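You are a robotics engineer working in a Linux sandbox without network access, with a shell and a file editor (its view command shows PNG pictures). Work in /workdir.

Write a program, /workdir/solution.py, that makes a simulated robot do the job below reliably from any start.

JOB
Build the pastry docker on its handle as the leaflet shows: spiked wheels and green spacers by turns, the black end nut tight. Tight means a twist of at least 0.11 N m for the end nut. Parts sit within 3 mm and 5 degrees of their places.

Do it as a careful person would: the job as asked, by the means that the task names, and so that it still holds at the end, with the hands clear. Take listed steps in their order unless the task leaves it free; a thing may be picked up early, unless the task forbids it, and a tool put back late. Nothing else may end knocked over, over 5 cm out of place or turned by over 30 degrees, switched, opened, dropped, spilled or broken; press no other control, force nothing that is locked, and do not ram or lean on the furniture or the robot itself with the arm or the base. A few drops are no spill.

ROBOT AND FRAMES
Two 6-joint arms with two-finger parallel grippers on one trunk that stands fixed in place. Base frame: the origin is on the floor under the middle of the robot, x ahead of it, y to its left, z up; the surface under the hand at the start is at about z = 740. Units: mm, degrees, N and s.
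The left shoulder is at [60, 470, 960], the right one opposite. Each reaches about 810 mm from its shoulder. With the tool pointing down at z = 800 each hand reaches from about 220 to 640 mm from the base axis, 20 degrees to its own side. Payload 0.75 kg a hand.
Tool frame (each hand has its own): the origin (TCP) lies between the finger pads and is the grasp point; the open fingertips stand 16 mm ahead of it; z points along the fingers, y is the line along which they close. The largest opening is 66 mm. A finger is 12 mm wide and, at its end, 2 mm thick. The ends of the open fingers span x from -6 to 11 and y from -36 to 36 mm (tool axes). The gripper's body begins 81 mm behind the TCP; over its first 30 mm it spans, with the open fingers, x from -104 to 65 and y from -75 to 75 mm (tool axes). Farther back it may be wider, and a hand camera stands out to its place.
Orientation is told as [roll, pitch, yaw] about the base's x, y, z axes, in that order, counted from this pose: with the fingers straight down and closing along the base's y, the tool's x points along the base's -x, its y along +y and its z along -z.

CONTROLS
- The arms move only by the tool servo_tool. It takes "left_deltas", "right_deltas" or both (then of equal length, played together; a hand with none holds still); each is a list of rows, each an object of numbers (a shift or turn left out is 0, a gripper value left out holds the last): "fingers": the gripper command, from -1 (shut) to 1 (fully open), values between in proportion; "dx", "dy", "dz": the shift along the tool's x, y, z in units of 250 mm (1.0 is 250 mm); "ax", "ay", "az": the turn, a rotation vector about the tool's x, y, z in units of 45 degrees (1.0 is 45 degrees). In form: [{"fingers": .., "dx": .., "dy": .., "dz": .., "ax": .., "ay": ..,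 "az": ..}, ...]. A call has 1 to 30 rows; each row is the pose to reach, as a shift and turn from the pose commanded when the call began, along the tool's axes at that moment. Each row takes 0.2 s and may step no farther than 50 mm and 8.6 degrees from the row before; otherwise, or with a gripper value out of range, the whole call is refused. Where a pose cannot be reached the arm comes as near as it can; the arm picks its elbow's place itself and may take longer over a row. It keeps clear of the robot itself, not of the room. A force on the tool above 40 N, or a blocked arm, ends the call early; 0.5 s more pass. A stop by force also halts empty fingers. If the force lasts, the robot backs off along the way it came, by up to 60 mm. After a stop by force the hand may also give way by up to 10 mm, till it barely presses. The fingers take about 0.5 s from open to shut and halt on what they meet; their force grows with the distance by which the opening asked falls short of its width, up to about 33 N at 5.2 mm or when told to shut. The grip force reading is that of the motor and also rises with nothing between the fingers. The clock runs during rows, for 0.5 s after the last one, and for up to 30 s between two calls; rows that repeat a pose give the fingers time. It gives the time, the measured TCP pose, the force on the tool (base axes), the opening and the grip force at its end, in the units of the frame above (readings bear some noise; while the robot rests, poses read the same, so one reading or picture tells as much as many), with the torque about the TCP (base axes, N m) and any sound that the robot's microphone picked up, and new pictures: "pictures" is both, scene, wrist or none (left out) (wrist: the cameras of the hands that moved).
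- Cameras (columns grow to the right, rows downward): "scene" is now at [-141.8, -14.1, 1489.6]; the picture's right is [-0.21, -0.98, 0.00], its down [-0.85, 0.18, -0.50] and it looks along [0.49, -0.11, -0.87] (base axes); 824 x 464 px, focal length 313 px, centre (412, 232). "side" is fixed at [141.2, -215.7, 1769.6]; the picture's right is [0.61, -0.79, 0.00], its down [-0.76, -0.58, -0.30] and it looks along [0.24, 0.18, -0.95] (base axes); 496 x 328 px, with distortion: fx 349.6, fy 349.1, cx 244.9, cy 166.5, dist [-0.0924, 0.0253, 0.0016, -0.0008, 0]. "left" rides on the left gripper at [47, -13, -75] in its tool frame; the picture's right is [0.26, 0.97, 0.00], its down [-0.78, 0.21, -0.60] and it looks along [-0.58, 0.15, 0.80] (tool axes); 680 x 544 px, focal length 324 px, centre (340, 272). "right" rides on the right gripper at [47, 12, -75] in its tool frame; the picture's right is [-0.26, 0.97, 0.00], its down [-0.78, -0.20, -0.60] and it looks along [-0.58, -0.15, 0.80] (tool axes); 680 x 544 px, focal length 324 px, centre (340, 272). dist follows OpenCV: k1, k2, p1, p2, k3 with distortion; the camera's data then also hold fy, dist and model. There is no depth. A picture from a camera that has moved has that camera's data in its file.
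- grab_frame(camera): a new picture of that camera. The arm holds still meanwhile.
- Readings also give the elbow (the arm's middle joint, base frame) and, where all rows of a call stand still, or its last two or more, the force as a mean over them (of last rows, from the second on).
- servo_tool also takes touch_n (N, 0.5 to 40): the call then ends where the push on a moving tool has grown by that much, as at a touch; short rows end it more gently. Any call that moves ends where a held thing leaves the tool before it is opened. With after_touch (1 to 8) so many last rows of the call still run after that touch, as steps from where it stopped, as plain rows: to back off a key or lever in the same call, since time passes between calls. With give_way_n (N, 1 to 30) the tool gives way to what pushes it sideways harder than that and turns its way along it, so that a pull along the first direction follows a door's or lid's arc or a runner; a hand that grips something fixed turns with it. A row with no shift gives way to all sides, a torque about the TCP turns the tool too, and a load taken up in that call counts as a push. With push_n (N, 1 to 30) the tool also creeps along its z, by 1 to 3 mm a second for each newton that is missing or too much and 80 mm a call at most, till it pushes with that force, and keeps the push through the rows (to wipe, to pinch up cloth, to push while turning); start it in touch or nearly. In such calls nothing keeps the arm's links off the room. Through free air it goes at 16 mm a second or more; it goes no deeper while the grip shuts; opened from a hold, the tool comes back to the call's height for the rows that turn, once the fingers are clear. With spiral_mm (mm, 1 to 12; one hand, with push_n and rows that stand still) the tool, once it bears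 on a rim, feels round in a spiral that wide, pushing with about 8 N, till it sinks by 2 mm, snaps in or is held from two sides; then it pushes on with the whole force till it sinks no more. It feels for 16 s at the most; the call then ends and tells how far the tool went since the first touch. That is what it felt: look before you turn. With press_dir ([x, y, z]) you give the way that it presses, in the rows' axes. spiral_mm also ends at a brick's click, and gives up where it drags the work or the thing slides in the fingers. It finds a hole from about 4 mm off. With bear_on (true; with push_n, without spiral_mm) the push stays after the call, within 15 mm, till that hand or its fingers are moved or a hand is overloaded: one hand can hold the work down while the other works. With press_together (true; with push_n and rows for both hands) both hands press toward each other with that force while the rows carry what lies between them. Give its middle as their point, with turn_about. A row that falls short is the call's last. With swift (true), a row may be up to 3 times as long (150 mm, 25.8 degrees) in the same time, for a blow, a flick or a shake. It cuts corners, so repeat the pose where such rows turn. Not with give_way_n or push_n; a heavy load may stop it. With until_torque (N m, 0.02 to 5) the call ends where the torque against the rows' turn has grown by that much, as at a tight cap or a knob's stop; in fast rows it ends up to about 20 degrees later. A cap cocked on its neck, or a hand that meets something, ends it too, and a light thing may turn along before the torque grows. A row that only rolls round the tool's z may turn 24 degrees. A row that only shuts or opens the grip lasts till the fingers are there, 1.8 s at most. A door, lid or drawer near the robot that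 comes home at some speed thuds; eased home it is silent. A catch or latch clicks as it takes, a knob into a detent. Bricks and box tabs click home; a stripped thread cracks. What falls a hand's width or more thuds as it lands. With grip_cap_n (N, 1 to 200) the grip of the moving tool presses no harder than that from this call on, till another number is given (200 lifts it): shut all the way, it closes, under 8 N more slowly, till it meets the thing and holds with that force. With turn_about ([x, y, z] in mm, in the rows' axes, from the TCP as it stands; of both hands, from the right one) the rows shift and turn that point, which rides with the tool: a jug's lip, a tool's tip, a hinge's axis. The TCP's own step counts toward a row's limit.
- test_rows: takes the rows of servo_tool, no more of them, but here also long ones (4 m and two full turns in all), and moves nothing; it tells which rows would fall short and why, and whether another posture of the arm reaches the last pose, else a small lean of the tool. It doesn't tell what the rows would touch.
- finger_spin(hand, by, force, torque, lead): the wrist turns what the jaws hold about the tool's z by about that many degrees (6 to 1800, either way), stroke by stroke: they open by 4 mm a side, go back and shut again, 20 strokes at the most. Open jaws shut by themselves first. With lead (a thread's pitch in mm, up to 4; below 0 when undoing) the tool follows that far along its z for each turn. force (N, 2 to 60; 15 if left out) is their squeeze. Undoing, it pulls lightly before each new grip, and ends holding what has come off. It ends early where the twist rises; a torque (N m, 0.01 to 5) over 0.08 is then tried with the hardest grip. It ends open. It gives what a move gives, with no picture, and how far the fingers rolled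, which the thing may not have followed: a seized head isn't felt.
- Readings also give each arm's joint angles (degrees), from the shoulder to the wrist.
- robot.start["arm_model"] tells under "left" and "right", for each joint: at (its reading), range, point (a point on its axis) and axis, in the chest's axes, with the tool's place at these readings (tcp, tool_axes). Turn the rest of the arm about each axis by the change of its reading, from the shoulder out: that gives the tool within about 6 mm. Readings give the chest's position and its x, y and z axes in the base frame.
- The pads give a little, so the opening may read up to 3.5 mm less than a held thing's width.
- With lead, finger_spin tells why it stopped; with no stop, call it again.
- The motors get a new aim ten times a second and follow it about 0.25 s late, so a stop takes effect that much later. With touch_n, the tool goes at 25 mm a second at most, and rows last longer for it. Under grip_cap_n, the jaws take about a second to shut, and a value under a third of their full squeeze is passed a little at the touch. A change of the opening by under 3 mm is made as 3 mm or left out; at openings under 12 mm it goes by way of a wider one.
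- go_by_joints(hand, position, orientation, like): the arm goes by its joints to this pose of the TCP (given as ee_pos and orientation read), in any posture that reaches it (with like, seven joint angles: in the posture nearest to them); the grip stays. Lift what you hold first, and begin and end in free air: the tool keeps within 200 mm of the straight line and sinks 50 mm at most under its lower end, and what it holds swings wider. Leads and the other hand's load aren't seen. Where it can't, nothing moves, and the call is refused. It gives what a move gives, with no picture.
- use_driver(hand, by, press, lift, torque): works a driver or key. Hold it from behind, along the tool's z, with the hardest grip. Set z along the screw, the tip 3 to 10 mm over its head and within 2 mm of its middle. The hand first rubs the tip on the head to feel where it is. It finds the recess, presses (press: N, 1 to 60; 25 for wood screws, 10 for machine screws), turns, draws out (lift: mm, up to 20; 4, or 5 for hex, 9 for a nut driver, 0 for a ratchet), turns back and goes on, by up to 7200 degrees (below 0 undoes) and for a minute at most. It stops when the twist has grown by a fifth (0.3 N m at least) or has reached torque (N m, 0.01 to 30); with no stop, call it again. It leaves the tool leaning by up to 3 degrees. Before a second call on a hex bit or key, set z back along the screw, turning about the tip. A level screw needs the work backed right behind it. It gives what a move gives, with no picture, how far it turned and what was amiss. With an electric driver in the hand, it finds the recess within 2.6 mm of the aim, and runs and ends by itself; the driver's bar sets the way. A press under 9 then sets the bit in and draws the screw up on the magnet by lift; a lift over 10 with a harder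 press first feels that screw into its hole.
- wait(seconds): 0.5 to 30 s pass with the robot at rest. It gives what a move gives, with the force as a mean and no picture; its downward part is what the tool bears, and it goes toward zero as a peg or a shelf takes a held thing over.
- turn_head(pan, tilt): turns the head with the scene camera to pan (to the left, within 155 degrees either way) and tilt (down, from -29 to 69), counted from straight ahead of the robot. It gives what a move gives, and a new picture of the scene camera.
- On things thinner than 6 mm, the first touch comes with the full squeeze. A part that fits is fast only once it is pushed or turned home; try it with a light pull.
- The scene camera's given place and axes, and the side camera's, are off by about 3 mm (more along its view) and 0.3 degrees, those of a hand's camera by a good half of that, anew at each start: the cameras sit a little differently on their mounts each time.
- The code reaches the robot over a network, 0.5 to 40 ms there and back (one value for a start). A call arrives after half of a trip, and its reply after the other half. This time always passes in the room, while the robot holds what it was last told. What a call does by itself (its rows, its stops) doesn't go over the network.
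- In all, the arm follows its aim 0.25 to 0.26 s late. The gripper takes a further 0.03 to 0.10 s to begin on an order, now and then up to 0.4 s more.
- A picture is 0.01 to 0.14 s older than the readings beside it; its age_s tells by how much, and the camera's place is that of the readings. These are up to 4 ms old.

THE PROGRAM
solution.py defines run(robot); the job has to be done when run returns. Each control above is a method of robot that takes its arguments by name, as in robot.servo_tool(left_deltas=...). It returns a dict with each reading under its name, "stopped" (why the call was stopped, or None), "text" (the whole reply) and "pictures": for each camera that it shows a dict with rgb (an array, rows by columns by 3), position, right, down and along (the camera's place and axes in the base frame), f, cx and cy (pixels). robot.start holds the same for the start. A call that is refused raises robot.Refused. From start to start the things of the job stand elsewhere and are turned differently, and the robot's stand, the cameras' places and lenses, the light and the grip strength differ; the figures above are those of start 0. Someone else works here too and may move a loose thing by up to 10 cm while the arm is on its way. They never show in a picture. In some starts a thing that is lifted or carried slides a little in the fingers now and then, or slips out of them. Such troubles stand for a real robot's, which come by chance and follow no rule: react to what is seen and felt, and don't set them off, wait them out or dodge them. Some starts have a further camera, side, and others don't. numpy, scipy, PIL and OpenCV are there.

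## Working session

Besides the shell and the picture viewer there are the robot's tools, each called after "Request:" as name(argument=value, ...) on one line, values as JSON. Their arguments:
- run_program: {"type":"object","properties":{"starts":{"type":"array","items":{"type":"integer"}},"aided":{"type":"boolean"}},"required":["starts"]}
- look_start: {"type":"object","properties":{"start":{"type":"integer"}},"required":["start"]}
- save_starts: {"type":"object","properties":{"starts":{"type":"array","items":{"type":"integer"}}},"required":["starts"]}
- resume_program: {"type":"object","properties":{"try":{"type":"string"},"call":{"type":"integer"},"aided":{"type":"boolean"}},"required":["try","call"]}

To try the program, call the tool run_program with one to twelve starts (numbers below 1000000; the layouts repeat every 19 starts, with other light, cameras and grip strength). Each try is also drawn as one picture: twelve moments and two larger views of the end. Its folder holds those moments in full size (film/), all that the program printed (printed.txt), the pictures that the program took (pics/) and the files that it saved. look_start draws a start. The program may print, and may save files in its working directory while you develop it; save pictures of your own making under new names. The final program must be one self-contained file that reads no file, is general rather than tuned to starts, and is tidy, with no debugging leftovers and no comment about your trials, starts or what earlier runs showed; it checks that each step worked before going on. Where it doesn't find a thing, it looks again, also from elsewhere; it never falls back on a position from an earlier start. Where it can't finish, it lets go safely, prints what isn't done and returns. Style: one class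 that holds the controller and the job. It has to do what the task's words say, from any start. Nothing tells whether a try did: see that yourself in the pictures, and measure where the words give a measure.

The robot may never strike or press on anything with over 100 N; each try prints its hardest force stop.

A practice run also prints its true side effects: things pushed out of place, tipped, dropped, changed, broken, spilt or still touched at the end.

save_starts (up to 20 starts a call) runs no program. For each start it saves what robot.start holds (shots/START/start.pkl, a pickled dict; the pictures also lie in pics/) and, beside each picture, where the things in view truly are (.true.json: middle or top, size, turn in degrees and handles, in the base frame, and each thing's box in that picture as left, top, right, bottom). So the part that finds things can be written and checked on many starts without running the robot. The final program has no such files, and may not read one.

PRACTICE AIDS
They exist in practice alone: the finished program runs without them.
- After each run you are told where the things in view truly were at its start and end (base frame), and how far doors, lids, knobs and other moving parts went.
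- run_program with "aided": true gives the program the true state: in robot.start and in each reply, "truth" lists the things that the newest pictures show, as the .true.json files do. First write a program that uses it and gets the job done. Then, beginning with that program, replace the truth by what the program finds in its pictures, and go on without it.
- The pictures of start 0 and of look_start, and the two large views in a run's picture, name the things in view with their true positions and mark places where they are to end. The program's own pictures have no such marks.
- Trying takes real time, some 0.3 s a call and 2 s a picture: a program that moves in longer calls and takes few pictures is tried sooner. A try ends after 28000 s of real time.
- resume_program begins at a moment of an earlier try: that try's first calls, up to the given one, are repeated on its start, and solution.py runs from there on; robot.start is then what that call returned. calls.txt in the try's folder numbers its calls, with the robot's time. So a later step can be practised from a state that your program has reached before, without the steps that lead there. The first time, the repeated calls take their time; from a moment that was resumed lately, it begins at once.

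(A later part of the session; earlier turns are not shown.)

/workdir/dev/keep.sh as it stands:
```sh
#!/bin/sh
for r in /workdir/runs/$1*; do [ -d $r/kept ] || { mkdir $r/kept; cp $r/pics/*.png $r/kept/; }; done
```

Request:
run_program(starts=[48,49,50,51,52,53,54,55,56,57,58,59], aided=true)

```text
start 48: the program ran to its end; ended at 448 s after 328 calls; force stops 0; side effects: none; picture: runs/028_start48/film.png
truly, at the start (base frame, mm): spiked wheel middle [272.0, -117.0, 745.0], turned -86.0 degrees; green spacer middle [429.0, -253.0, 745.0], turned 176.0 degrees; spiked wheel middle [314.0, 108.0, 745.0], turned -180.0 degrees; green spacer middle [374.0, -278.0, 745.0], turned 39.0 degrees; spiked wheel middle [417.0, -52.0, 745.0], turned 17.0 degrees; green spacer middle [355.0, -219.0, 745.0], turned 63.0 degrees; spiked wheel middle [438.0, 97.0, 745.0], turned 66.0 degrees; green spacer middle [530.0, -330.0, 745.0], turned 127.0 degrees; spiked wheel middle [539.0, 13.0, 745.0], turned 110.0 degrees; end nut middle [535.0, -227.0, 748.0], turned 121.0 degrees; docker handle middle [454.0, -124.0, 812.0], turned -85.0 degrees; screw spindle middle [409.0, 344.0, 774.0], turned -85.0 degrees; large thumb nut middle [292.0, 304.0, 748.0], turned -85.0 degrees; spindle block middle [409.0, 344.0, 757.0], turned -85.0 degrees; large thumb nut middle [287.0, 364.0, 748.0], turned -85.0 degrees; press stand middle [354.0, 520.0, 820.0], turned -85.0 degrees
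truly, at the end (base frame, mm): spiked wheel middle [369.0, -131.0, 799.0], turned -85.0 degrees; green spacer middle [369.0, -132.0, 828.0], turned -164.0 degrees; spiked wheel middle [369.0, -132.0, 838.0], turned -174.0 degrees; green spacer middle [369.0, -132.0, 809.0], turned 59.0 degrees; spiked wheel middle [369.0, -131.0, 779.0], turned 96.0 degrees; green spacer middle [368.0, -131.0, 789.0], turned 68.0 degrees; spiked wheel middle [369.0, -132.0, 818.0], turned 96.0 degrees; green spacer middle [369.0, -132.0, 848.0], turned -169.0 degrees; spiked wheel middle [369.0, -132.0, 858.0], turned 122.0 degrees; end nut middle [369.0, -132.0, 874.0], turned 16.0 degrees; large thumb nut middle [287.0, 364.0, 748.0], turned -85.0 degrees; large thumb nut middle [292.0, 304.0, 748.0], turned -85.0 degrees; screw spindle middle [409.0, 344.0, 774.0], turned -85.0 degrees; spindle block middle [409.0, 344.0, 757.0], turned -85.0 degrees; press bridge middle [221.0, 488.0, 749.0], turned -85.0 degrees; press stand middle [354.0, 520.0, 820.0], turned -85.0 degrees
The docker is built; its nut bore a twist of 0.23 N m.

start 49: the program ran to its end; ended at 443 s after 327 calls; force stops 0; side effects: none; picture: runs/028_start49/film.png
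truly, at the start (base frame, mm): spiked wheel middle [286.0, -159.0, 745.0], turned -113.0 degrees; green spacer middle [461.0, -404.0, 745.0], turned 140.0 degrees; spiked wheel middle [227.0, 3.0, 745.0], turned -152.0 degrees; green spacer middle [443.0, -308.0, 745.0], turned -6.0 degrees; spiked wheel middle [371.0, -75.0, 745.0], turned -23.0 degrees; green spacer middle [368.0, -303.0, 745.0], turned 68.0 degrees; spiked wheel middle [426.0, 63.0, 745.0], turned -165.0 degrees; green spacer middle [533.0, -394.0, 745.0], turned 43.0 degrees; spiked wheel middle [473.0, -82.0, 745.0], turned -45.0 degrees; end nut middle [504.0, -283.0, 748.0], turned -19.0 degrees; docker handle middle [441.0, -229.0, 812.0], turned -86.0 degrees; large thumb nut middle [291.0, 202.0, 748.0], turned -86.0 degrees; screw spindle middle [409.0, 239.0, 774.0], turned -86.0 degrees; large thumb nut middle [287.0, 262.0, 748.0], turned -86.0 degrees; spindle block middle [409.0, 239.0, 757.0], turned -86.0 degrees; docker leaflet middle [689.0, -138.0, 873.0], turned -84.0 degrees
truly, at the end (base frame, mm): spiked wheel middle [357.0, -234.0, 818.0], turned -90.0 degrees; green spacer middle [357.0, -235.0, 828.0], turned 155.0 degrees; spiked wheel middle [357.0, -234.0, 858.0], turned -151.0 degrees; green spacer middle [357.0, -235.0, 809.0], turned -51.0 degrees; spiked wheel middle [357.0, -234.0, 779.0], turned 2.0 degrees; green spacer middle [357.0, -234.0, 789.0], turned -171.0 degrees; spiked wheel middle [357.0, -235.0, 838.0], turned -150.0 degrees; green spacer middle [357.0, -234.0, 848.0], turned 170.0 degrees; spiked wheel middle [357.0, -234.0, 799.0], turned -30.0 degrees; end nut middle [357.0, -234.0, 874.0], turned -180.0 degrees; press bridge middle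 [224.0, 388.0, 749.0], turned -86.0 degrees; large thumb nut middle [287.0, 262.0, 748.0], turned -86.0 degrees; press stand middle [358.0, 417.0, 820.0], turned -86.0 degrees; screw spindle middle [409.0, 239.0, 774.0], turned -86.0 degrees; large thumb nut middle [291.0, 202.0, 748.0], turned -86.0 degrees; docker handle middle [441.0, -229.0, 812.0], turned -87.0 degrees
The docker is built; its nut bore a twist of 0.20 N m.

start 50: the program ran to its end; ended at 682 s after 485 calls; force stops 0; side effects: none; picture: runs/028_start50/film.png
truly, at the start (base frame, mm): spiked wheel middle [222.0, 10.0, 745.0], turned -118.0 degrees; green spacer middle [207.0, -103.0, 745.0], turned 167.0 degrees; spiked wheel middle [228.0, 158.0, 745.0], turned -34.0 degrees; green spacer middle [295.0, -184.0, 745.0], turned -124.0 degrees; spiked wheel middle [329.0, 18.0, 745.0], turned -55.0 degrees; green spacer middle [311.0, -247.0, 745.0], turned -3.0 degrees; spiked wheel middle [443.0, 202.0, 745.0], turned -150.0 degrees; green spacer middle [391.0, -208.0, 745.0], turned -98.0 degrees; spiked wheel middle [440.0, 47.0, 745.0], turned 108.0 degrees; end nut middle [450.0, -193.0, 748.0], turned -99.0 degrees; docker handle middle [358.0, -89.0, 812.0], turned -96.0 degrees; screw spindle middle [401.0, 379.0, 774.0], turned -96.0 degrees; large thumb nut middle [279.0, 361.0, 748.0], turned -96.0 degrees; spindle block middle [401.0, 379.0, 757.0], turned -96.0 degrees; large thumb nut middle [285.0, 421.0, 748.0], turned -96.0 degrees; docker leaflet middle [656.0, -35.0, 873.0], turned -89.0 degrees
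truly, at the end (base frame, mm): spiked wheel middle [222.0, 10.0, 745.0], turned -118.0 degrees; spiked wheel middle [274.0, -82.0, 839.0], turned -36.0 degrees; spiked wheel middle [274.0, -81.0, 779.0], turned -36.0 degrees; green spacer middle [274.0, -82.0, 789.0], turned 6.0 degrees; spiked wheel middle [274.0, -82.0, 819.0], turned -155.0 degrees; green spacer middle [274.0, -82.0, 809.0], turned -89.0 degrees; spiked wheel middle [274.0, -82.0, 799.0], turned 114.0 degrees; end nut middle [450.0, -193.0, 748.0], turned -99.0 degrees; large thumb nut middle [279.0, 361.0, 748.0], turned -96.0 degrees; screw spindle middle [401.0, 379.0, 774.0], turned -96.0 degrees; large thumb nut middle [285.0, 421.0, 748.0], turned -96.0 degrees; spindle block middle [401.0, 379.0, 757.0], turned -96.0 degrees; wooden tin lid middle [253.0, -502.0, 760.0], turned -96.0 degrees; press bridge middle [243.0, 555.0, 749.0], turned -96.0 degrees; docker handle middle [358.0, -90.0, 812.0], turned -95.0 degrees; press stand middle [379.0, 562.0, 820.0], turned -96.0 degrees
Setback: the spacer is not where it was seen.
Setback: no spacer was found within reach.
Setback: no spacer was found within reach.
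Setback: no spacer was found within reach.
Setback: no spacer was found within reach.
Setback: no spacer was found within reach.
Setback: no spacer was found within reach.
Setback: no spacer was found within reach.
Setback: no spacer was found within reach.
Not done. Still to be put on or tightened: spacer, wheel, nut.

start 51: the program ran to its end; ended at 425 s after 299 calls; force stops 0; side effects: none; picture: runs/028_start51/film.png
truly, at the start (base frame, mm): spiked wheel middle [258.0, -36.0, 745.0], turned -72.0 degrees; green spacer middle [327.0, -222.0, 745.0], turned 151.0 degrees; spiked wheel middle [241.0, 76.0, 745.0], turned -65.0 degrees; green spacer middle [324.0, -272.0, 745.0], turned 27.0 degrees; spiked wheel middle [343.0, 19.0, 745.0], turned 34.0 degrees; green spacer middle [334.0, -168.0, 745.0], turned 145.0 degrees; spiked wheel middle [493.0, 187.0, 745.0], turned 43.0 degrees; green spacer middle [585.0, -242.0, 745.0], turned -164.0 degrees; spiked wheel middle [518.0, 51.0, 745.0], turned -97.0 degrees; end nut middle [511.0, -154.0, 748.0], turned 149.0 degrees; docker handle middle [440.0, -81.0, 812.0], turned -83.0 degrees; screw spindle middle [381.0, 385.0, 774.0], turned -83.0 degrees; large thumb nut middle [265.0, 341.0, 748.0], turned -83.0 degrees; spindle block middle [381.0, 385.0, 757.0], turned -83.0 degrees; large thumb nut middle [258.0, 401.0, 748.0], turned -83.0 degrees
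truly, at the end (base frame, mm): spiked wheel middle [356.0, -91.0, 779.0], turned -55.0 degrees; green spacer middle [356.0, -90.0, 828.0], turned 164.0 degrees; spiked wheel middle [356.0, -91.0, 819.0], turned -31.0 degrees; green spacer middle [356.0, -91.0, 809.0], turned 33.0 degrees; spiked wheel middle [356.0, -91.0, 799.0], turned 59.0 degrees; green spacer middle [356.0, -91.0, 789.0], turned 149.0 degrees; spiked wheel middle [356.0, -90.0, 858.0], turned 54.0 degrees; spiked wheel middle [356.0, -90.0, 838.0], turned -99.0 degrees; end nut middle [356.0, -90.0, 874.0], turned -76.0 degrees; screw spindle middle [381.0, 385.0, 774.0], turned -83.0 degrees; large thumb nut middle [265.0, 341.0, 748.0], turned -83.0 degrees; large thumb nut middle [258.0, 401.0, 748.0], turned -83.0 degrees; spindle block middle [381.0, 385.0, 757.0], turned -83.0 degrees; press bridge middle [188.0, 523.0, 749.0], turned -83.0 degrees; press stand middle [320.0, 559.0, 820.0], turned -83.0 degrees; wooden tin lid middle [426.0, -507.0, 760.0], turned -83.0 degrees
The docker is built; its nut bore a twist of 0.21 N m.

start 52: the program ran to its end; ended at 459 s after 356 calls; force stops 0; side effects: none; picture: runs/028_start52/film.png
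truly, at the start (base frame, mm): spiked wheel middle [282.0, -85.0, 745.0], turned -73.0 degrees; green spacer middle [327.0, -242.0, 745.0], turned 60.0 degrees; spiked wheel middle [368.0, 7.0, 745.0], turned -89.0 degrees; green spacer middle [383.0, -289.0, 745.0], turned -11.0 degrees; spiked wheel middle [422.0, -81.0, 745.0], turned -51.0 degrees; green spacer middle [472.0, -259.0, 745.0], turned -163.0 degrees; spiked wheel middle [396.0, 110.0, 745.0], turned 33.0 degrees; green spacer middle [396.0, -411.0, 745.0], turned -27.0 degrees; spiked wheel middle [455.0, 28.0, 745.0], turned -180.0 degrees; end nut middle [519.0, -271.0, 748.0], turned -40.0 degrees; large thumb nut middle [327.0, 256.0, 748.0], turned -87.0 degrees; screw spindle middle [446.0, 292.0, 774.0], turned -87.0 degrees; spindle block middle [446.0, 292.0, 757.0], turned -87.0 degrees; large thumb nut middle [325.0, 316.0, 748.0], turned -87.0 degrees; docker handle middle [472.0, -178.0, 812.0], turned -87.0 degrees; press bridge middle [264.0, 443.0, 749.0], turned -87.0 degrees
truly, at the end (base frame, mm): spiked wheel middle [386.0, -182.0, 818.0], turned -59.0 degrees; spiked wheel middle [386.0, -182.0, 799.0], turned -60.0 degrees; green spacer middle [386.0, -182.0, 809.0], turned 16.0 degrees; spiked wheel middle [386.0, -182.0, 779.0], turned -29.0 degrees; spiked wheel middle [386.0, -182.0, 838.0], turned 62.0 degrees; green spacer middle [386.0, -182.0, 828.0], turned -7.0 degrees; spiked wheel middle [386.0, -182.0, 858.0], turned -179.0 degrees; end nut middle [386.0, -182.0, 874.0], turned 119.0 degrees; large thumb nut middle [325.0, 316.0, 748.0], turned -87.0 degrees; large thumb nut middle [327.0, 256.0, 748.0], turned -87.0 degrees; press bridge middle [264.0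, 443.0, 749.0], turned -87.0 degrees; screw spindle middle [446.0, 292.0, 774.0], turned -87.0 degrees; press stand middle [398.0, 469.0, 820.0], turned -87.0 degrees; spindle block middle [446.0, 292.0, 757.0], turned -87.0 degrees; docker handle middle [470.0, -178.0, 812.0], turned -87.0 degrees; brass sieve cup middle [291.0, 615.0, 751.0], turned -87.0 degrees
Setback: the wheel slipped out of the right hand.
The docker is built; its nut bore a twist of 0.22 N m.

start 53: the program ran to its end; ended at 430 s after 334 calls; force stops 0; side effects: none; picture: runs/028_start53/film.png
truly, at the start (base frame, mm): spiked wheel middle [283.0, -83.0, 745.0], turned -107.0 degrees; green spacer middle [371.0, -270.0, 745.0], turned -149.0 degrees; spiked wheel middle [290.0, 58.0, 745.0], turned -58.0 degrees; green spacer middle [346.0, -227.0, 745.0], turned -120.0 degrees; spiked wheel middle [405.0, -11.0, 745.0], turned -175.0 degrees; green spacer middle [474.0, -64.0, 745.0], turned -154.0 degrees; spiked wheel middle [489.0, 168.0, 745.0], turned 14.0 degrees; green spacer middle [250.0, -210.0, 745.0], turned -148.0 degrees; spiked wheel middle [496.0, 1.0, 745.0], turned 123.0 degrees; end nut middle [473.0, -250.0, 748.0], turned -34.0 degrees; docker handle middle [444.0, -133.0, 812.0], turned -94.0 degrees; screw spindle middle [470.0, 336.0, 774.0], turned -94.0 degrees; large thumb nut middle [348.0, 314.0, 748.0], turned -94.0 degrees; spindle block middle [470.0, 336.0, 757.0], turned -94.0 degrees; large thumb nut middle [352.0, 374.0, 748.0], turned -94.0 degrees; press stand middle [441.0, 518.0, 820.0], turned -94.0 degrees
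truly, at the end (base frame, mm): spiked wheel middle [359.0, -127.0, 779.0], turned -94.0 degrees; spiked wheel middle [359.0, -127.0, 818.0], turned -34.0 degrees; green spacer middle [359.0, -127.0, 789.0], turned -106.0 degrees; spiked wheel middle [359.0, -127.0, 799.0], turned -154.0 degrees; spiked wheel middle [359.0, -126.0, 838.0], turned 26.0 degrees; green spacer middle [360.0, -126.0, 828.0], turned -124.0 degrees; spiked wheel middle [359.0, -126.0, 858.0], turned 145.0 degrees; end nut middle [360.0, -125.0, 874.0], turned 177.0 degrees; large thumb nut middle [348.0, 314.0, 748.0], turned -94.0 degrees; large thumb nut middle [352.0, 374.0, 748.0], turned -94.0 degrees; screw spindle middle [470.0, 336.0, 774.0], turned -94.0 degrees; press bridge middle [306.0, 507.0, 749.0], turned -94.0 degrees; spindle block middle [470.0, 336.0, 757.0], turned -94.0 degrees; wooden tin lid middle [354.0, -549.0, 760.0], turned -94.0 degrees; docker handle middle [443.0, -133.0, 812.0], turned -94.0 degrees; press stand middle [441.0, 518.0, 820.0], turned -94.0 degrees
The docker is built; its nut bore a twist of 0.23 N m.

start 54: the program ran to its end; ended at 501 s after 370 calls; force stops 0; side effects: none; picture: runs/028_start54/film.png
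truly, at the start (base frame, mm): spiked wheel middle [268.0, -102.0, 745.0], turned -61.0 degrees; green spacer middle [379.0, -249.0, 745.0], turned 115.0 degrees; spiked wheel middle [319.0, 71.0, 745.0], turned -76.0 degrees; green spacer middle [301.0, -260.0, 745.0], turned -94.0 degrees; spiked wheel middle [400.0, -19.0, 745.0], turned 97.0 degrees; green spacer middle [496.0, -350.0, 745.0], turned 146.0 degrees; spiked wheel middle [550.0, 107.0, 745.0], turned -26.0 degrees; green spacer middle [290.0, -349.0, 745.0], turned -22.0 degrees; spiked wheel middle [520.0, 8.0, 745.0], turned 7.0 degrees; end nut middle [485.0, -227.0, 748.0], turned 22.0 degrees; docker handle middle [462.0, -135.0, 812.0], turned -94.0 degrees; large thumb nut middle [366.0, 312.0, 748.0], turned -94.0 degrees; screw spindle middle [487.0, 334.0, 774.0], turned -94.0 degrees; large thumb nut middle [370.0, 372.0, 748.0], turned -94.0 degrees; spindle block middle [487.0, 334.0, 757.0], turned -94.0 degrees
truly, at the end (base frame, mm): spiked wheel middle [376.0, -129.0, 779.0], turned -65.0 degrees; green spacer middle [376.0, -129.0, 789.0], turned 125.0 degrees; spiked wheel middle [376.0, -129.0, 799.0], turned -65.0 degrees; green spacer middle [376.0, -128.0, 848.0], turned -85.0 degrees; spiked wheel middle [377.0, -129.0, 818.0], turned 115.0 degrees; green spacer middle [376.0, -129.0, 809.0], turned -172.0 degrees; spiked wheel middle [376.0, -128.0, 838.0], turned -5.0 degrees; green spacer middle [376.0, -128.0, 828.0], turned -12.0 degrees; spiked wheel middle [376.0, -128.0, 858.0], turned 21.0 degrees; end nut middle [377.0, -129.0, 874.0], turned 171.0 degrees; large thumb nut middle [366.0, 312.0, 748.0], turned -94.0 degrees; large thumb nut middle [370.0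, 372.0, 748.0], turned -94.0 degrees; screw spindle middle [487.0, 334.0, 774.0], turned -94.0 degrees; press bridge middle [323.0, 505.0, 749.0], turned -94.0 degrees; spindle block middle [487.0, 334.0, 757.0], turned -94.0 degrees; wooden tin lid middle [371.0, -551.0, 760.0], turned -94.0 degrees
Setback: the wheel is not where it was seen.
The docker is built; its nut bore a twist of 0.18 N m.

start 55: the program ran to its end; ended at 459 s after 345 calls; force stops 0; side effects: none; picture: runs/028_start55/film.png
truly, at the start (base frame, mm): spiked wheel middle [429.0, 5.0, 745.0], turned -102.0 degrees; green spacer middle [264.0, -258.0, 745.0], turned 178.0 degrees; spiked wheel middle [289.0, 14.0, 745.0], turned -47.0 degrees; green spacer middle [453.0, -381.0, 745.0], turned 76.0 degrees; spiked wheel middle [398.0, -77.0, 745.0], turned 50.0 degrees; green spacer middle [466.0, -313.0, 745.0], turned 160.0 degrees; spiked wheel middle [373.0, 107.0, 745.0], turned 87.0 degrees; green spacer middle [299.0, -370.0, 745.0], turned -125.0 degrees; spiked wheel middle [514.0, -49.0, 745.0], turned 53.0 degrees; end nut middle [480.0, -246.0, 748.0], turned 56.0 degrees; docker handle middle [447.0, -155.0, 812.0], turned -96.0 degrees; large thumb nut middle [370.0, 296.0, 748.0], turned -96.0 degrees; screw spindle middle [493.0, 313.0, 774.0], turned -96.0 degrees; large thumb nut middle [376.0, 355.0, 748.0], turned -96.0 degrees; spindle block middle [493.0, 313.0, 757.0], turned -96.0 degrees
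truly, at the end (base frame, mm): spiked wheel middle [362.0, -145.0, 838.0], turned -96.0 degrees; green spacer middle [362.0, -145.0, 848.0], turned -173.0 degrees; spiked wheel middle [362.0, -145.0, 799.0], turned -37.0 degrees; green spacer middle [362.0, -146.0, 789.0], turned 74.0 degrees; spiked wheel middle [362.0, -146.0, 779.0], turned 143.0 degrees; green spacer middle [362.0, -145.0, 809.0], turned 166.0 degrees; spiked wheel middle [362.0, -145.0, 818.0], turned 82.0 degrees; green spacer middle [362.0, -145.0, 828.0], turned -113.0 degrees; spiked wheel middle [362.0, -145.0, 858.0], turned 55.0 degrees; end nut middle [362.0, -145.0, 874.0], turned -155.0 degrees; large thumb nut middle [376.0, 355.0, 748.0], turned -96.0 degrees; large thumb nut middle [370.0, 296.0, 748.0], turned -96.0 degrees; press bridge middle [335.0, 490.0, 749.0], turned -96.0 degrees; screw spindle middle [493.0, 313.0, 774.0], turned -96.0 degrees; docker handle middle [446.0, -155.0, 812.0], turned -96.0 degrees; spindle block middle [493.0, 313.0, 757.0], turned -96.0 degrees
The docker is built; its nut bore a twist of 0.17 N m.

start 56: the program ran to its end; ended at 491 s after 356 calls; force stops 0; side effects: none; picture: runs/028_start56/film.png
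truly, at the start (base frame, mm): spiked wheel middle [283.0, -48.0, 745.0], turned -73.0 degrees; green spacer middle [328.0, -119.0, 745.0], turned -22.0 degrees; spiked wheel middle [331.0, 96.0, 745.0], turned -77.0 degrees; green spacer middle [512.0, -324.0, 745.0], turned -54.0 degrees; spiked wheel middle [423.0, 70.0, 745.0], turned -61.0 degrees; green spacer middle [464.0, -186.0, 745.0], turned 32.0 degrees; spiked wheel middle [476.0, 215.0, 745.0], turned 6.0 degrees; green spacer middle [424.0, -230.0, 745.0], turned 93.0 degrees; spiked wheel middle [576.0, 24.0, 745.0], turned 30.0 degrees; end nut middle [526.0, -212.0, 748.0], turned -120.0 degrees; docker handle middle [475.0, -89.0, 812.0], turned -86.0 degrees; large thumb nut middle [323.0, 342.0, 748.0], turned -86.0 degrees; screw spindle middle [441.0, 380.0, 774.0], turned -86.0 degrees; large thumb nut middle [319.0, 402.0, 748.0], turned -86.0 degrees; spindle block middle [441.0, 380.0, 757.0], turned -86.0 degrees
truly, at the end (base frame, mm): spiked wheel middle [389.0, -94.0, 779.0], turned -56.0 degrees; green spacer middle [389.0, -94.0, 789.0], turned -168.0 degrees; spiked wheel middle [389.0, -94.0, 799.0], turned -56.0 degrees; green spacer middle [389.0, -94.0, 809.0], turned -37.0 degrees; spiked wheel middle [389.0, -94.0, 818.0], turned -57.0 degrees; green spacer middle [390.0, -95.0, 828.0], turned 21.0 degrees; spiked wheel middle [389.0, -95.0, 838.0], turned 33.0 degrees; green spacer middle [389.0, -94.0, 848.0], turned 111.0 degrees; spiked wheel middle [389.0, -94.0, 858.0], turned 64.0 degrees; end nut middle [389.0, -94.0, 874.0], turned 89.0 degrees; large thumb nut middle [323.0, 342.0, 748.0], turned -86.0 degrees; large thumb nut middle [319.0, 402.0, 748.0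], turned -86.0 degrees; screw spindle middle [441.0, 380.0, 774.0], turned -86.0 degrees; spindle block middle [441.0, 380.0, 757.0], turned -86.0 degrees; press bridge middle [256.0, 528.0, 749.0], turned -86.0 degrees; wooden tin lid middle [438.0, -513.0, 760.0], turned -86.0 degrees
The docker is built; its nut bore a twist of 0.19 N m.

start 57: the program ran to its end; ended at 475 s after 349 calls; force stops 0; side effects: none; picture: runs/028_start57/film.png
truly, at the start (base frame, mm): spiked wheel middle [303.0, -153.0, 745.0], turned -118.0 degrees; green spacer middle [451.0, -367.0, 745.0], turned 100.0 degrees; spiked wheel middle [344.0, 59.0, 745.0], turned -77.0 degrees; green spacer middle [265.0, -281.0, 745.0], turned 55.0 degrees; spiked wheel middle [469.0, -26.0, 745.0], turned 113.0 degrees; green spacer middle [462.0, -304.0, 745.0], turned -73.0 degrees; spiked wheel middle [441.0, 112.0, 745.0], turned -141.0 degrees; green spacer middle [381.0, -330.0, 745.0], turned -133.0 degrees; spiked wheel middle [534.0, 80.0, 745.0], turned 93.0 degrees; end nut middle [529.0, -215.0, 748.0], turned -48.0 degrees; docker handle middle [480.0, -139.0, 812.0], turned -86.0 degrees; large thumb nut middle [323.0, 290.0, 748.0], turned -86.0 degrees; screw spindle middle [441.0, 329.0, 774.0], turned -86.0 degrees; large thumb nut middle [319.0, 350.0, 748.0], turned -86.0 degrees; spindle block middle [441.0, 329.0, 757.0], turned -86.0 degrees; docker leaflet middle [747.0, -65.0, 873.0], turned -94.0 degrees
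truly, at the end (base frame, mm): spiked wheel middle [394.0, -145.0, 779.0], turned -55.0 degrees; green spacer middle [394.0, -145.0, 789.0], turned 122.0 degrees; spiked wheel middle [394.0, -146.0, 799.0], turned -55.0 degrees; spiked wheel middle [394.0, -146.0, 858.0], turned 126.0 degrees; green spacer middle [394.0, -146.0, 828.0], turned -48.0 degrees; spiked wheel middle [394.0, -146.0, 818.0], turned -114.0 degrees; green spacer middle [394.0, -146.0, 809.0], turned -114.0 degrees; spiked wheel middle [394.0, -146.0, 838.0], turned 126.0 degrees; end nut middle [395.0, -146.0, 874.0], turned 66.0 degrees; large thumb nut middle [319.0, 350.0, 748.0], turned -86.0 degrees; large thumb nut middle [323.0, 290.0, 748.0], turned -86.0 degrees; screw spindle middle [441.0, 329.0, 774.0], turned -86.0 degrees; press bridge middle [254.0, 475.0, 749.0], turned -86.0 degrees; spindle block middle [441.0, 329.0, 757.0], turned -86.0 degrees; press stand middle [387.0, 506.0, 820.0], turned -86.0 degrees; docker handle middle [479.0, -140.0, 812.0], turned -86.0 degrees
Setback: the spacer is not where it was seen.
The docker is built; its nut bore a twist of 0.20 N m.

start 58: the program ran to its end; ended at 496 s after 371 calls; force stops 0; side effects: none; picture: runs/028_start58/film.png
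truly, at the start (base frame, mm): spiked wheel middle [250.0, -32.0, 745.0], turned -128.0 degrees; green spacer middle [291.0, -214.0, 745.0], turned 69.0 degrees; spiked wheel middle [336.0, 144.0, 745.0], turned -43.0 degrees; green spacer middle [339.0, -227.0, 745.0], turned -13.0 degrees; spiked wheel middle [428.0, 4.0, 745.0], turned -111.0 degrees; green spacer middle [510.0, -212.0, 745.0], turned 87.0 degrees; spiked wheel middle [451.0, 118.0, 745.0], turned -16.0 degrees; green spacer middle [238.0, -252.0, 745.0], turned 126.0 degrees; spiked wheel middle [531.0, 45.0, 745.0], turned -87.0 degrees; end nut middle [433.0, -223.0, 748.0], turned -71.0 degrees; docker handle middle [444.0, -118.0, 812.0], turned -95.0 degrees; large thumb nut middle [358.0, 331.0, 748.0], turned -95.0 degrees; screw spindle middle [480.0, 350.0, 774.0], turned -95.0 degrees; large thumb nut middle [363.0, 390.0, 748.0], turned -95.0 degrees; spindle block middle [480.0, 350.0, 757.0], turned -95.0 degrees
truly, at the end (base frame, mm): spiked wheel middle [360.0, -110.0, 779.0], turned -100.0 degrees; spiked wheel middle [360.0, -109.0, 838.0], turned -74.0 degrees; spiked wheel middle [360.0, -109.0, 818.0], turned -102.0 degrees; green spacer middle [360.0, -109.0, 848.0], turned 85.0 degrees; spiked wheel middle [360.0, -110.0, 799.0], turned -10.0 degrees; green spacer middle [360.0, -109.0, 828.0], turned 159.0 degrees; spiked wheel middle [360.0, -109.0, 858.0], turned -81.0 degrees; end nut middle [360.0, -109.0, 874.0], turned 129.0 degrees; large thumb nut middle [358.0, 331.0, 748.0], turned -95.0 degrees; large thumb nut middle [363.0, 390.0, 748.0], turned -95.0 degrees; screw spindle middle [480.0, 350.0, 774.0], turned -95.0 degrees; press bridge middle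 [319.0, 525.0, 749.0], turned -95.0 degrees; spindle block middle [480.0, 350.0, 757.0], turned -95.0 degrees; wooden tin lid middle [344.0, -532.0, 760.0], turned -95.0 degrees; docker handle middle [443.0, -118.0, 812.0], turned -95.0 degrees; press stand middle [455.0, 533.0, 820.0], turned -95.0 degrees
Setback: the spacer is not where it was seen.
The docker is built; its nut bore a twist of 0.21 N m.

start 59: the program ran to its end; ended at 442 s after 336 calls; force stops 0; side effects: none; picture: runs/028_start59/film.png
truly, at the start (base frame, mm): spiked wheel middle [296.0, -36.0, 745.0], turned -126.0 degrees; green spacer middle [298.0, -167.0, 745.0], turned -52.0 degrees; spiked wheel middle [312.0, 86.0, 745.0], turned -66.0 degrees; green spacer middle [396.0, -351.0, 745.0], turned 146.0 degrees; spiked wheel middle [397.0, -31.0, 745.0], turned -52.0 degrees; green spacer middle [352.0, -248.0, 745.0], turned -14.0 degrees; spiked wheel middle [453.0, 63.0, 745.0], turned 112.0 degrees; green spacer middle [399.0, -252.0, 745.0], turned 108.0 degrees; spiked wheel middle [504.0, -44.0, 745.0], turned 39.0 degrees; end nut middle [500.0, -334.0, 748.0], turned 171.0 degrees; large thumb nut middle [366.0, 293.0, 748.0], turned -95.0 degrees; screw spindle middle [488.0, 313.0, 774.0], turned -95.0 degrees; docker handle middle [452.0, -156.0, 812.0], turned -95.0 degrees; large thumb nut middle [371.0, 353.0, 748.0], turned -95.0 degrees; spindle block middle [488.0, 313.0, 757.0], turned -95.0 degrees
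truly, at the end (base frame, mm): spiked wheel middle [367.0, -148.0, 799.0], turned -127.0 degrees; green spacer middle [367.0, -148.0, 789.0], turned -28.0 degrees; spiked wheel middle [367.0, -148.0, 838.0], turned -67.0 degrees; green spacer middle [367.0, -148.0, 828.0], turned 157.0 degrees; spiked wheel middle [367.0, -148.0, 779.0], turned -36.0 degrees; green spacer middle [367.0, -148.0, 809.0], turned -7.0 degrees; spiked wheel middle [367.0, -148.0, 818.0], turned 113.0 degrees; green spacer middle [367.0, -148.0, 848.0], turned 125.0 degrees; spiked wheel middle [367.0, -147.0, 858.0], turned 51.0 degrees; end nut middle [367.0, -148.0, 874.0], turned 67.0 degrees; large thumb nut middle [371.0, 353.0, 748.0], turned -95.0 degrees; large thumb nut middle [366.0, 293.0, 748.0], turned -95.0 degrees; press bridge middle [328.0, 487.0, 749.0], turned -95.0 degrees; screw spindle middle [488.0, 313.0, 774.0], turned -95.0 degrees; docker handle middle [451.0, -156.0, 812.0], turned -95.0 degrees; spindle block middle [488.0, 313.0, 757.0], turned -95.0 degrees
The docker is built; its nut bore a twist of 0.19 N m.
```

```bash
cd /workdir && dev/keep.sh 028; grep -n -v "  move\|  fingers\|  held\|  tip\|  stack" runs/028_start50/log.txt | cut -c1-260 | head -120
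```

```text
1:[0 t=0] SURVEY
5:[4 t=6] look left at [291.2 191.5 986.6] moved [ 1.1  2.2 -2.5  1.  -0.6  0.1] cradle False [-274.9   80.3    6. ]  w[-4 14] w[ 2 -9] w[18 -9] map www 1.1s
7:[6 t=9] look left at [401.  136.7 948.1] moved [ 0.7  5.1 -0.   1.8 -0.1 -5.1] cradle False [-274.9   80.3    6. ]  w[-3  5] w[-1  6] w[0 4] map wwwww 1.1s
9:[8 t=12] look left at [311.5  60.8 958.9] moved [ 0.5 -0.7  0.7 -0.  -0.2  0.3] cradle False [-274.9   80.3    6. ]  w[1 6] w[1 4] w[2 1] w[-1  2] s[3 2] map swwwww 1.1s
10:[8 t=12] SURVEY
14:[12 t=19] look right at [ 289.7 -347.7  987.4] moved [-0.6 -7.2 -2.1 -2.3  0.1  0.2] cradle False [-274.9   80.3    6. ]  s[3 3] map swwwww 0.9s
16:[14 t=22] look right at [ 418.9 -289.2  962.5] moved [-0.1  0.2  2.3 -0.1 -0.  -0.2] cradle False [-274.9   80.3    6. ]  s[0 1] n[ 1 -1] map nsswwwww 0.9s
18:[16 t=25] look right at [ 299.8 -150.   980.8] moved [-0.7  1.7 -0.2 -0.3 -0.1  1.5] cradle True [-3.9  0.4  0.4]  w[-2  0] s[-3  1] s[-2  1] s[-3  0] s[-2  1] n[-2  0] map nsssswwwww 1.1s
20:[18 t=28] look right at [275.5 -78.5 940.8] moved [ 0.4  1.1 -0.4 -0.5  0.1  0.2] cradle True [-3.5 -0.3  0.5]  s[-2 -1] s[-2  0] n[-1  0] w[-3  1] map nsssswwwww 0.4s
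22:[20 t=29] look right at [275.  -80.3 915.4] moved [-0.2 -0.7  0.1 -0.   0.  -0. ] cradle True [-3.8 -0.5  0.5]  s[-3 -1] s[-3  0] n[-2  0] map nsssswwwww 0.5s
24:[22 t=31] look right at [274.7 -80.2 898.8] moved [-0.4 -0.8  0.3  0.   0.  -0.1] cradle True [-4.4 -1.   0.4]  s[-4 -1] s[-3  0] n[-3 -1] map nsssswwwww 0.4s
25:[22 t=31] PICK wheel [324.8  17.9] right yaw -9 pitch 0 cost 1
27:[24 t=35] look right at [329.1  18.9 819.2] moved [ 0.6  1.5  1.6  0.2 -0.4  0.2] cradle False [-4.1 -0.5  0.5]  w[-4  1] w[-3  1] map nsssswwwww 0.4s
29:[26 t=37] look right at [327.8  17.8 781.1] moved [-0.3 -0.1  1.2  0.1 -0.1  0. ] cradle False [-4.2 -0.6  0.5]  w[-4  1] w[-2  1] map nsssswwwww 0.5s
34:[30 t=42] picked right yaw -10 pitch 0 cost -19
35:[30 t=42] THREAD
45:[38 t=52] IS_ON_AXLE
47:[39 t=52] is_on_axle -> True
48:[39 t=52] PICK spacer [ 292.  -183.9] right yaw 0 pitch 0 cost 0
50:[41 t=56] look right at [ 296.4 -184.3  817.2] moved [-0.1 -1.4  0.  -0.1 -0.3  0. ] cradle False [-4.2  1.1 -0.5]  s[-3  0] s[-3  0] n[-2  0] s[-3 -1] map nsssswwww 0.5s
53:[44 t=59] look right at [ 296.6 -184.   781.7] moved [-0.3 -0.6  0.8  0.2 -0.1 -0.1] cradle False [-4.6  0.7 -0.5]  s[-4  0] s[-4 -1] n[-2 -1] map nssssswwww 0.5s
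54:Setback: the spacer is not where it was seen.
55:[44 t=59] RECOVER
58:[47 t=63] look right at [ 296.  -183.6  915. ] moved [-0.8  0.9  0.3  0.3  0.2 -0. ] cradle False [-4.6  0.8 -0.6]  s[-4 -1] s[-4 -1] s[-4  0] n[-2 -1] map nsssswwww 0.5s
59:[48 t=63] look left at [270.5 335.9 981.1] moved [0. 0. 0. 0. 0. 0.] cradle False [-4.6  0.8 -0.6]  map nsssswwww 0.4s
60:[48 t=63] PICK spacer [ 307.2 -248.4] right yaw 0 pitch 0 cost 0
62:[50 t=66] look right at [ 311.2 -246.2  815.4] moved [ 0.8 -0.4 -1.3  0.1 -0.3  0.1] cradle False [-4.4  0.9 -0.5]  s[-3 -1] s[-4  0] n[-2 -1] s[-3  0] map nsssswwww 0.5s
65:[53 t=69] look right at [ 311.2 -247.2  781. ] moved [ 0.  -0.1  0.2  0.   0.  -0.1] cradle False [-4.5  0.9 -0.5]  s[-4 -1] map nsssswwww 0.4s
70:[57 t=73] picked right yaw 0 pitch 0 cost -20
71:[57 t=73] THREAD
83:[67 t=86] IS_ON_AXLE
85:[68 t=86] is_on_axle -> True
86:[68 t=86] PICK wheel [437.7  47.8] left yaw -56 pitch 0 cost 43
90:[72 t=94] look left at [441.3  45.7 816.8] moved [ 2.4  0.5 -0.2  0.1 -0.5 -0. ] cradle False [-4.2  1.4 -0.6]  w[-2  1] map nssswwww 0.4s
92:[74 t=96] look left at [440.2  45.5 783. ] moved [-0.3  0.7  0.7 -0.1  0.1  0.2] cradle False [-4.5  1.7 -0.5]  w[-3  1] map nssswwww 0.4s
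97:[78 t=101] picked left yaw -57 pitch 0 cost 24
98:[78 t=101] SET_DOWN
100:[80 t=103] look left at [340.2  10.  792.8] moved [0. 0. 0. 0. 0. 0.] cradle False [-4.5  1.7 -0.5]  map nssswww 0.4s
106:[85 t=109] look left at [338.8  11.4 815.1] moved [-1.  -0.1 -1.7  0.2  0.3 -0.1] cradle True [-4.5  1.8 -0.5]  w[-4  1] map nssswwww 0.4s
107:[85 t=109] PICK wheel [335.4  15.7] right yaw 3 pitch 0 cost 0
111:[89 t=118] look right at [339.9  17.5 818.6] moved [ 0.6  2.2  1.3  0.3 -0.7  0.2] cradle False [-4.6  1.8 -0.5]  w[-4  1] map nssswwww 0.4s
113:[91 t=120] look right at [338.6  16.4 784.2] moved [-0.1 -0.1  1.3  0.1 -0.1 -0. ] cradle False [-4.8  1.6 -0.6]  w[-4  1] map nssswwww 0.4s
118:[95 t=125] picked right yaw 3 pitch 0 cost -20
119:[95 t=125] THREAD
130:[104 t=136] IS_ON_AXLE
132:[105 t=136] is_on_axle -> True
133:[105 t=136] PICK spacer [ 386.8 -208.1] right yaw 0 pitch 0 cost 0
135:[107 t=140] look right at [ 389.7 -205.9  816.1] moved [-0.4 -0.1  0.2  0.1 -0.1 -0.2] cradle False [-4.2  1.4 -0.6]  s[-4  0] s[-4  0] n[-4 -1] map nssswww 0.4s
138:[110 t=142] look right at [ 390.6 -207.   781. ] moved [-0.1 -0.2  0.1  0.1 -0.  -0.1] cradle False [-4.3  1.3 -0.6]  s[-4  0] n[-4 -1] s[-4  0] map nssswww 0.5s
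143:[114 t=147] picked right yaw 0 pitch 0 cost -20
144:[114 t=147] THREAD
155:[123 t=158] IS_ON_AXLE
157:[124 t=158] is_on_axle -> True
158:[124 t=158] PICK wheel [438.6 202.3] left yaw 1 pitch -8 cost 42
162:[128 t=165] look left at [439.9 202.7 814.6] moved [-0.6  0.4  1.5 -0.  -0.1 -0.1] cradle False [-4.4  1.7 -0.6]  w[-4  0] map nsswww 0.4s
164:[130 t=167] look left at [442.  200.7 783. ] moved [-0.2  0.1  0.3 -0.  -0.   0.1] cradle False [-4.5  1.8 -0.5]  w[-4  0] map nsswww 0.4s
170:[135 t=173] picked left yaw 0 pitch -8 cost 21
171:[135 t=173] SET_DOWN
173:[137 t=176] look left at [326.2  32.3 793. ] moved [0. 0. 0. 0. 0. 0.] cradle False [-4.5  1.8 -0.5]  map nssww 0.4s
178:[141 t=181] look left at [325.5  30.6 816. ] moved [-0.1  0.4 -0.9  0.1 -0.  -0.1] cradle False [-4.5  1.8 -0.5]  w[-5  0] map nsswww 0.4s
179:[141 t=181] PICK wheel [324.2  31.1] right yaw 15 pitch 0 cost 2
183:[145 t=190] look right at [328.1  34.2 820.7] moved [ 0.2  1.9  1.6  0.3 -0.4  0.1] cradle False [-4.5  1.8 -0.5]  w[-5  0] map nsswww 0.4s
185:[147 t=192] look right at [328.6  31.8 782.9] moved [ 0.2 -0.1  0.6  0.  -0.1 -0. ] cradle False [-4.6  1.8 -0.6]  w[-5  0] map nsswww 0.4s
190:[151 t=197] picked right yaw 15 pitch 0 cost -18
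191:[151 t=197] THREAD
200:[158 t=206] IS_ON_AXLE
202:[159 t=206] is_on_axle -> True
203:[159 t=206] PICK spacer [ 339.  -209.1] right yaw 0 pitch 0 cost 0
205:[161 t=210] look right at [ 342.1 -207.9  814.7] moved [-0.3 -0.7 -1.2  0.1 -0.4  0.1] cradle False [-4.3  1.4 -0.6]  s[-4  0] n[-4  0] map nssww 0.5s
208:[164 t=213] look right at [ 343.1 -208.1  781.5] moved [-0.1 -0.3  0.2  0.3 -0.3 -0. ] cradle False [-4.3  1.3 -0.6]  s[-4  0] n[-4  0] map nssww 0.4s
213:[168 t=217] picked right yaw 0 pitch 0 cost -20
214:[168 t=217] THREAD
224:[176 t=226] IS_ON_AXLE
226:[177 t=226] is_on_axle -> True
227:[177 t=226] PICK wheel [223.1 157.7] left yaw -3 pitch 15 cost 47
231:[181 t=233] look left at [231.3 156.4 815.8] moved [-0.2 -0.7 -0.7 -0.2 -0.  -0.2] cradle False [-4.1  1.5 -0.6]  w[-4  0] map nsww 0.4s
233:[183 t=235] look left at [231.8 156.2 781.4] moved [ 0.2 -0.1  0.4 -0.2 -0.1 -0. ] cradle False [-4.2  1.7 -0.6]  w[-4  0] map nsww 0.5s
238:[187 t=240] picked left yaw -4 pitch 15 cost 28
239:[187 t=240] SET_DOWN
241:[189 t=243] look left at [314.3  31.2 792.1] moved [0. 0. 0. 0. 0. 0.] cradle False [-4.2  1.7 -0.6]  map nsw 0.3s
246:[193 t=248] look left at [316.1  28.7 816.8] moved [ 1.1 -0.9 -0.6 -0.2 -0.4 -0.1] cradle False [-4.2  1.7 -0.6]  w[-3 -1] map nsww 0.4s
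247:[193 t=248] PICK wheel [310.1  28.6] right yaw 11 pitch 0 cost 2
251:[197 t=257] look right at [315.6  30.5 819.1] moved [ 0.9  1.6  1.3  0.4 -0.  -0. ] cradle True [-4.1  1.2 -0.6]  w[-3  1] map nsww 0.4s
253:[199 t=259] look right at [313.6  30.8 781.7] moved [-0.1 -0.2  1.   0.1 -0.1 -0. ] cradle False [-4.4  1.1 -0.6]  w[-4  1] map nsww 0.4s
259:[204 t=265] picked right yaw 11 pitch 0 cost -18
260:[204 t=265] THREAD
270:[212 t=274] IS_ON_AXLE
272:[213 t=274] is_on_axle -> True
273:[213 t=274] SURVEY
275:[215 t=278] look right at [ 289.2 -339.1  988.9] moved [ 0.1 -0.3  0.2 -0.  -0.  -0. ] cradle False [-4.2  1.4 -0.6]  s[-5  0] map nsw 0.4s
277:[217 t=280] look right at [ 418.7 -287.8  959.5] moved [-0.8  1.5  0.2  0.  -0.   0.1] cradle False [-4.3  1.4 -0.6]  n[-4 -1] map nsw 0.4s
279:[219 t=283] look right at [ 299.4 -150.   979.7] moved [ 0.4  0.2 -0.8 -0.  -0.  -0.3] cradle False [-4.3  1.4 -0.6]  w[-5 -1] s[-6  0] n[-4 -1] map nsw 0.5s
280:[219 t=283] SURVEY
284:[223 t=289] look left at [290.1 190.5 989.5] moved [-0.6 -0.7 -0.4 -0.3  0.3 -0.2] cradle False [-4.3  1.4 -0.6]  w[-4 -1] map nsw 0.5s
286:[225 t=292] look left at [401.2 124.6 968.7] moved [ 2.  -4.9 19.5 -1.3 -3.2 -1.3] cradle False [-4.4  1.6 -0.6]  n[290 246] n[282 171] map nnnsw 0.5s
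288:[227 t=294] look left at [307.3  63.4 947.5] moved [ -2.7   3.4 -13.    2.1   1.3   0.5] cradle False [-3.7  1.1 -0.6]  w[-2 -1] s[-5  0] map nnnsw 0.5s
289:[227 t=294] SURVEY
293:[231 t=300] look right at [ 259.  -220.5  901.9] moved [-1.6 -1.2  0.8 -0.1  0.1  0.1] cradle False [-3.6  1.  -0.6]  s[-4  0] n[-3 -2] map nnnsw 0.4s
295:[233 t=303] look right at [ 300.5 -417.3  927.2] moved [0. 0. 0. 0. 0. 0.] cradle False   map nnnsw 0.3s
297:[235 t=307] look right at [ 448.6 -200.7  932.1] moved [ 0.6  0.4  1.2  0.1 -0.2 -0. ] cradle False [-3.6  1.  -0.6]  n[-3 -2] map nnnsw 0.4s
298:[235 t=307] SURVEY
302:[239 t=314] look left at [252.8 121.2 897. ] moved [ 1.6  0.8 -2.7 -0.1  0.8  1.1] cradle False [-3.8  1.  -0.6]  w[-3 -1] map nnnsw 0.5s
304:[241 t=317] look left at [436.7 228.8 920.2] moved [0. 0. 0. 0. 0. 0.] cradle False [-3.8  1.  -0.6]  map nnnsw 0.4s
306:[243 t=320] look left at [443.4  27.3 943.9] moved [ 2.5 -3.7 13.7 -1.5 -1.4 -0. ] cradle False [-4.   1.1 -0.6]  n[202  29] map nnnnsw 0.5s
307:Setback: no spacer was found within reach.
308:[243 t=320] RECOVER
309:[244 t=320] look right at [ 271.2 -340.   979.5] moved [0. 0. 0. 0. 0. 0.] cradle False [-4.   1.1 -0.6]  map nnnnsw 0.4s
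310:[245 t=320] look left at [443.7  26.9 945.4] moved [ 0.3 -0.4  1.5 -0.2 -0.2  0. ] cradle False [-4.   1.1 -0.6]  n[206  25] map nnnnsw 0.5s
311:[245 t=320] SURVEY
315:[249 t=328] look right at [ 290.2 -341.5  991. ] moved [-0.1 -0.4  0.3 -0.1  0.   0. ] cradle False   s[-5  0] map nnnnsw 0.4s
317:[251 t=330] look right at [ 419.3 -289.2  958.7] moved [ 0.1  0.2 -0.8 -0.   0.1 -0. ] cradle False [-4.   1.2 -0.6]  n[-3 -2] map nnnnsw 0.4s
319:[253 t=333] look right at [ 300.7 -151.4  979.1] moved [ 0.6  0.5 -1.6  0.2 -0.1 -0.1] cradle False [-3.8  1.2 -0.6]  w[-3 -1] s[-4  0] n[-3 -2] map nnnsw 0.5s
320:[253 t=333] SURVEY
324:[257 t=339] look left at [283.  194.4 985.8] moved [-7.   2.6 -3.6  1.6  0.5 -1.1] cradle False [-3.7  1.2 -0.6]  w[-2 -1] n[198 298] map nnnnsw 0.5s
326:[259 t=342] look left at [395.5 126.5 961. ] moved [-3.6 -2.5 10.9 -0.6 -1.3  0.6] cradle False [-3.7  1.2 -0.6]  n[210 301] n[284 252] n[275 177] map nnnnsw 0.6s
328:[261 t=344] look left at [313.3  64.2 946.4] moved [  3.2   3.3 -13.4   1.    0.9   0. ] cradle False [-3.5  1.1 -0.6]  w[-1 -1] s[-3  0] map nnnnsw 0.5s
329:[261 t=344] SURVEY
333:[265 t=351] look right at [ 259.1 -220.1  901.8] moved [-1.2 -1.1  0.7 -0.1  0.1  0. ] cradle False [-3.5  1.1 -0.6]  s[-3  0] n[-2 -2] map nnnnsw 0.4s
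335:[267 t=354] look right at [ 299.2 -418.4  928.1] moved [0. 0. 0. 0. 0. 0.] cradle False   map nnnnsw 0.4s
337:[269 t=357] look right at [ 450.4 -200.1  932.8] moved [ 0.7  0.3  1.6  0.1 -0.2 -0. ] cradle False [-3.5  1.1 -0.6]  n[-2 -2] map nnnnsw 0.4s
```

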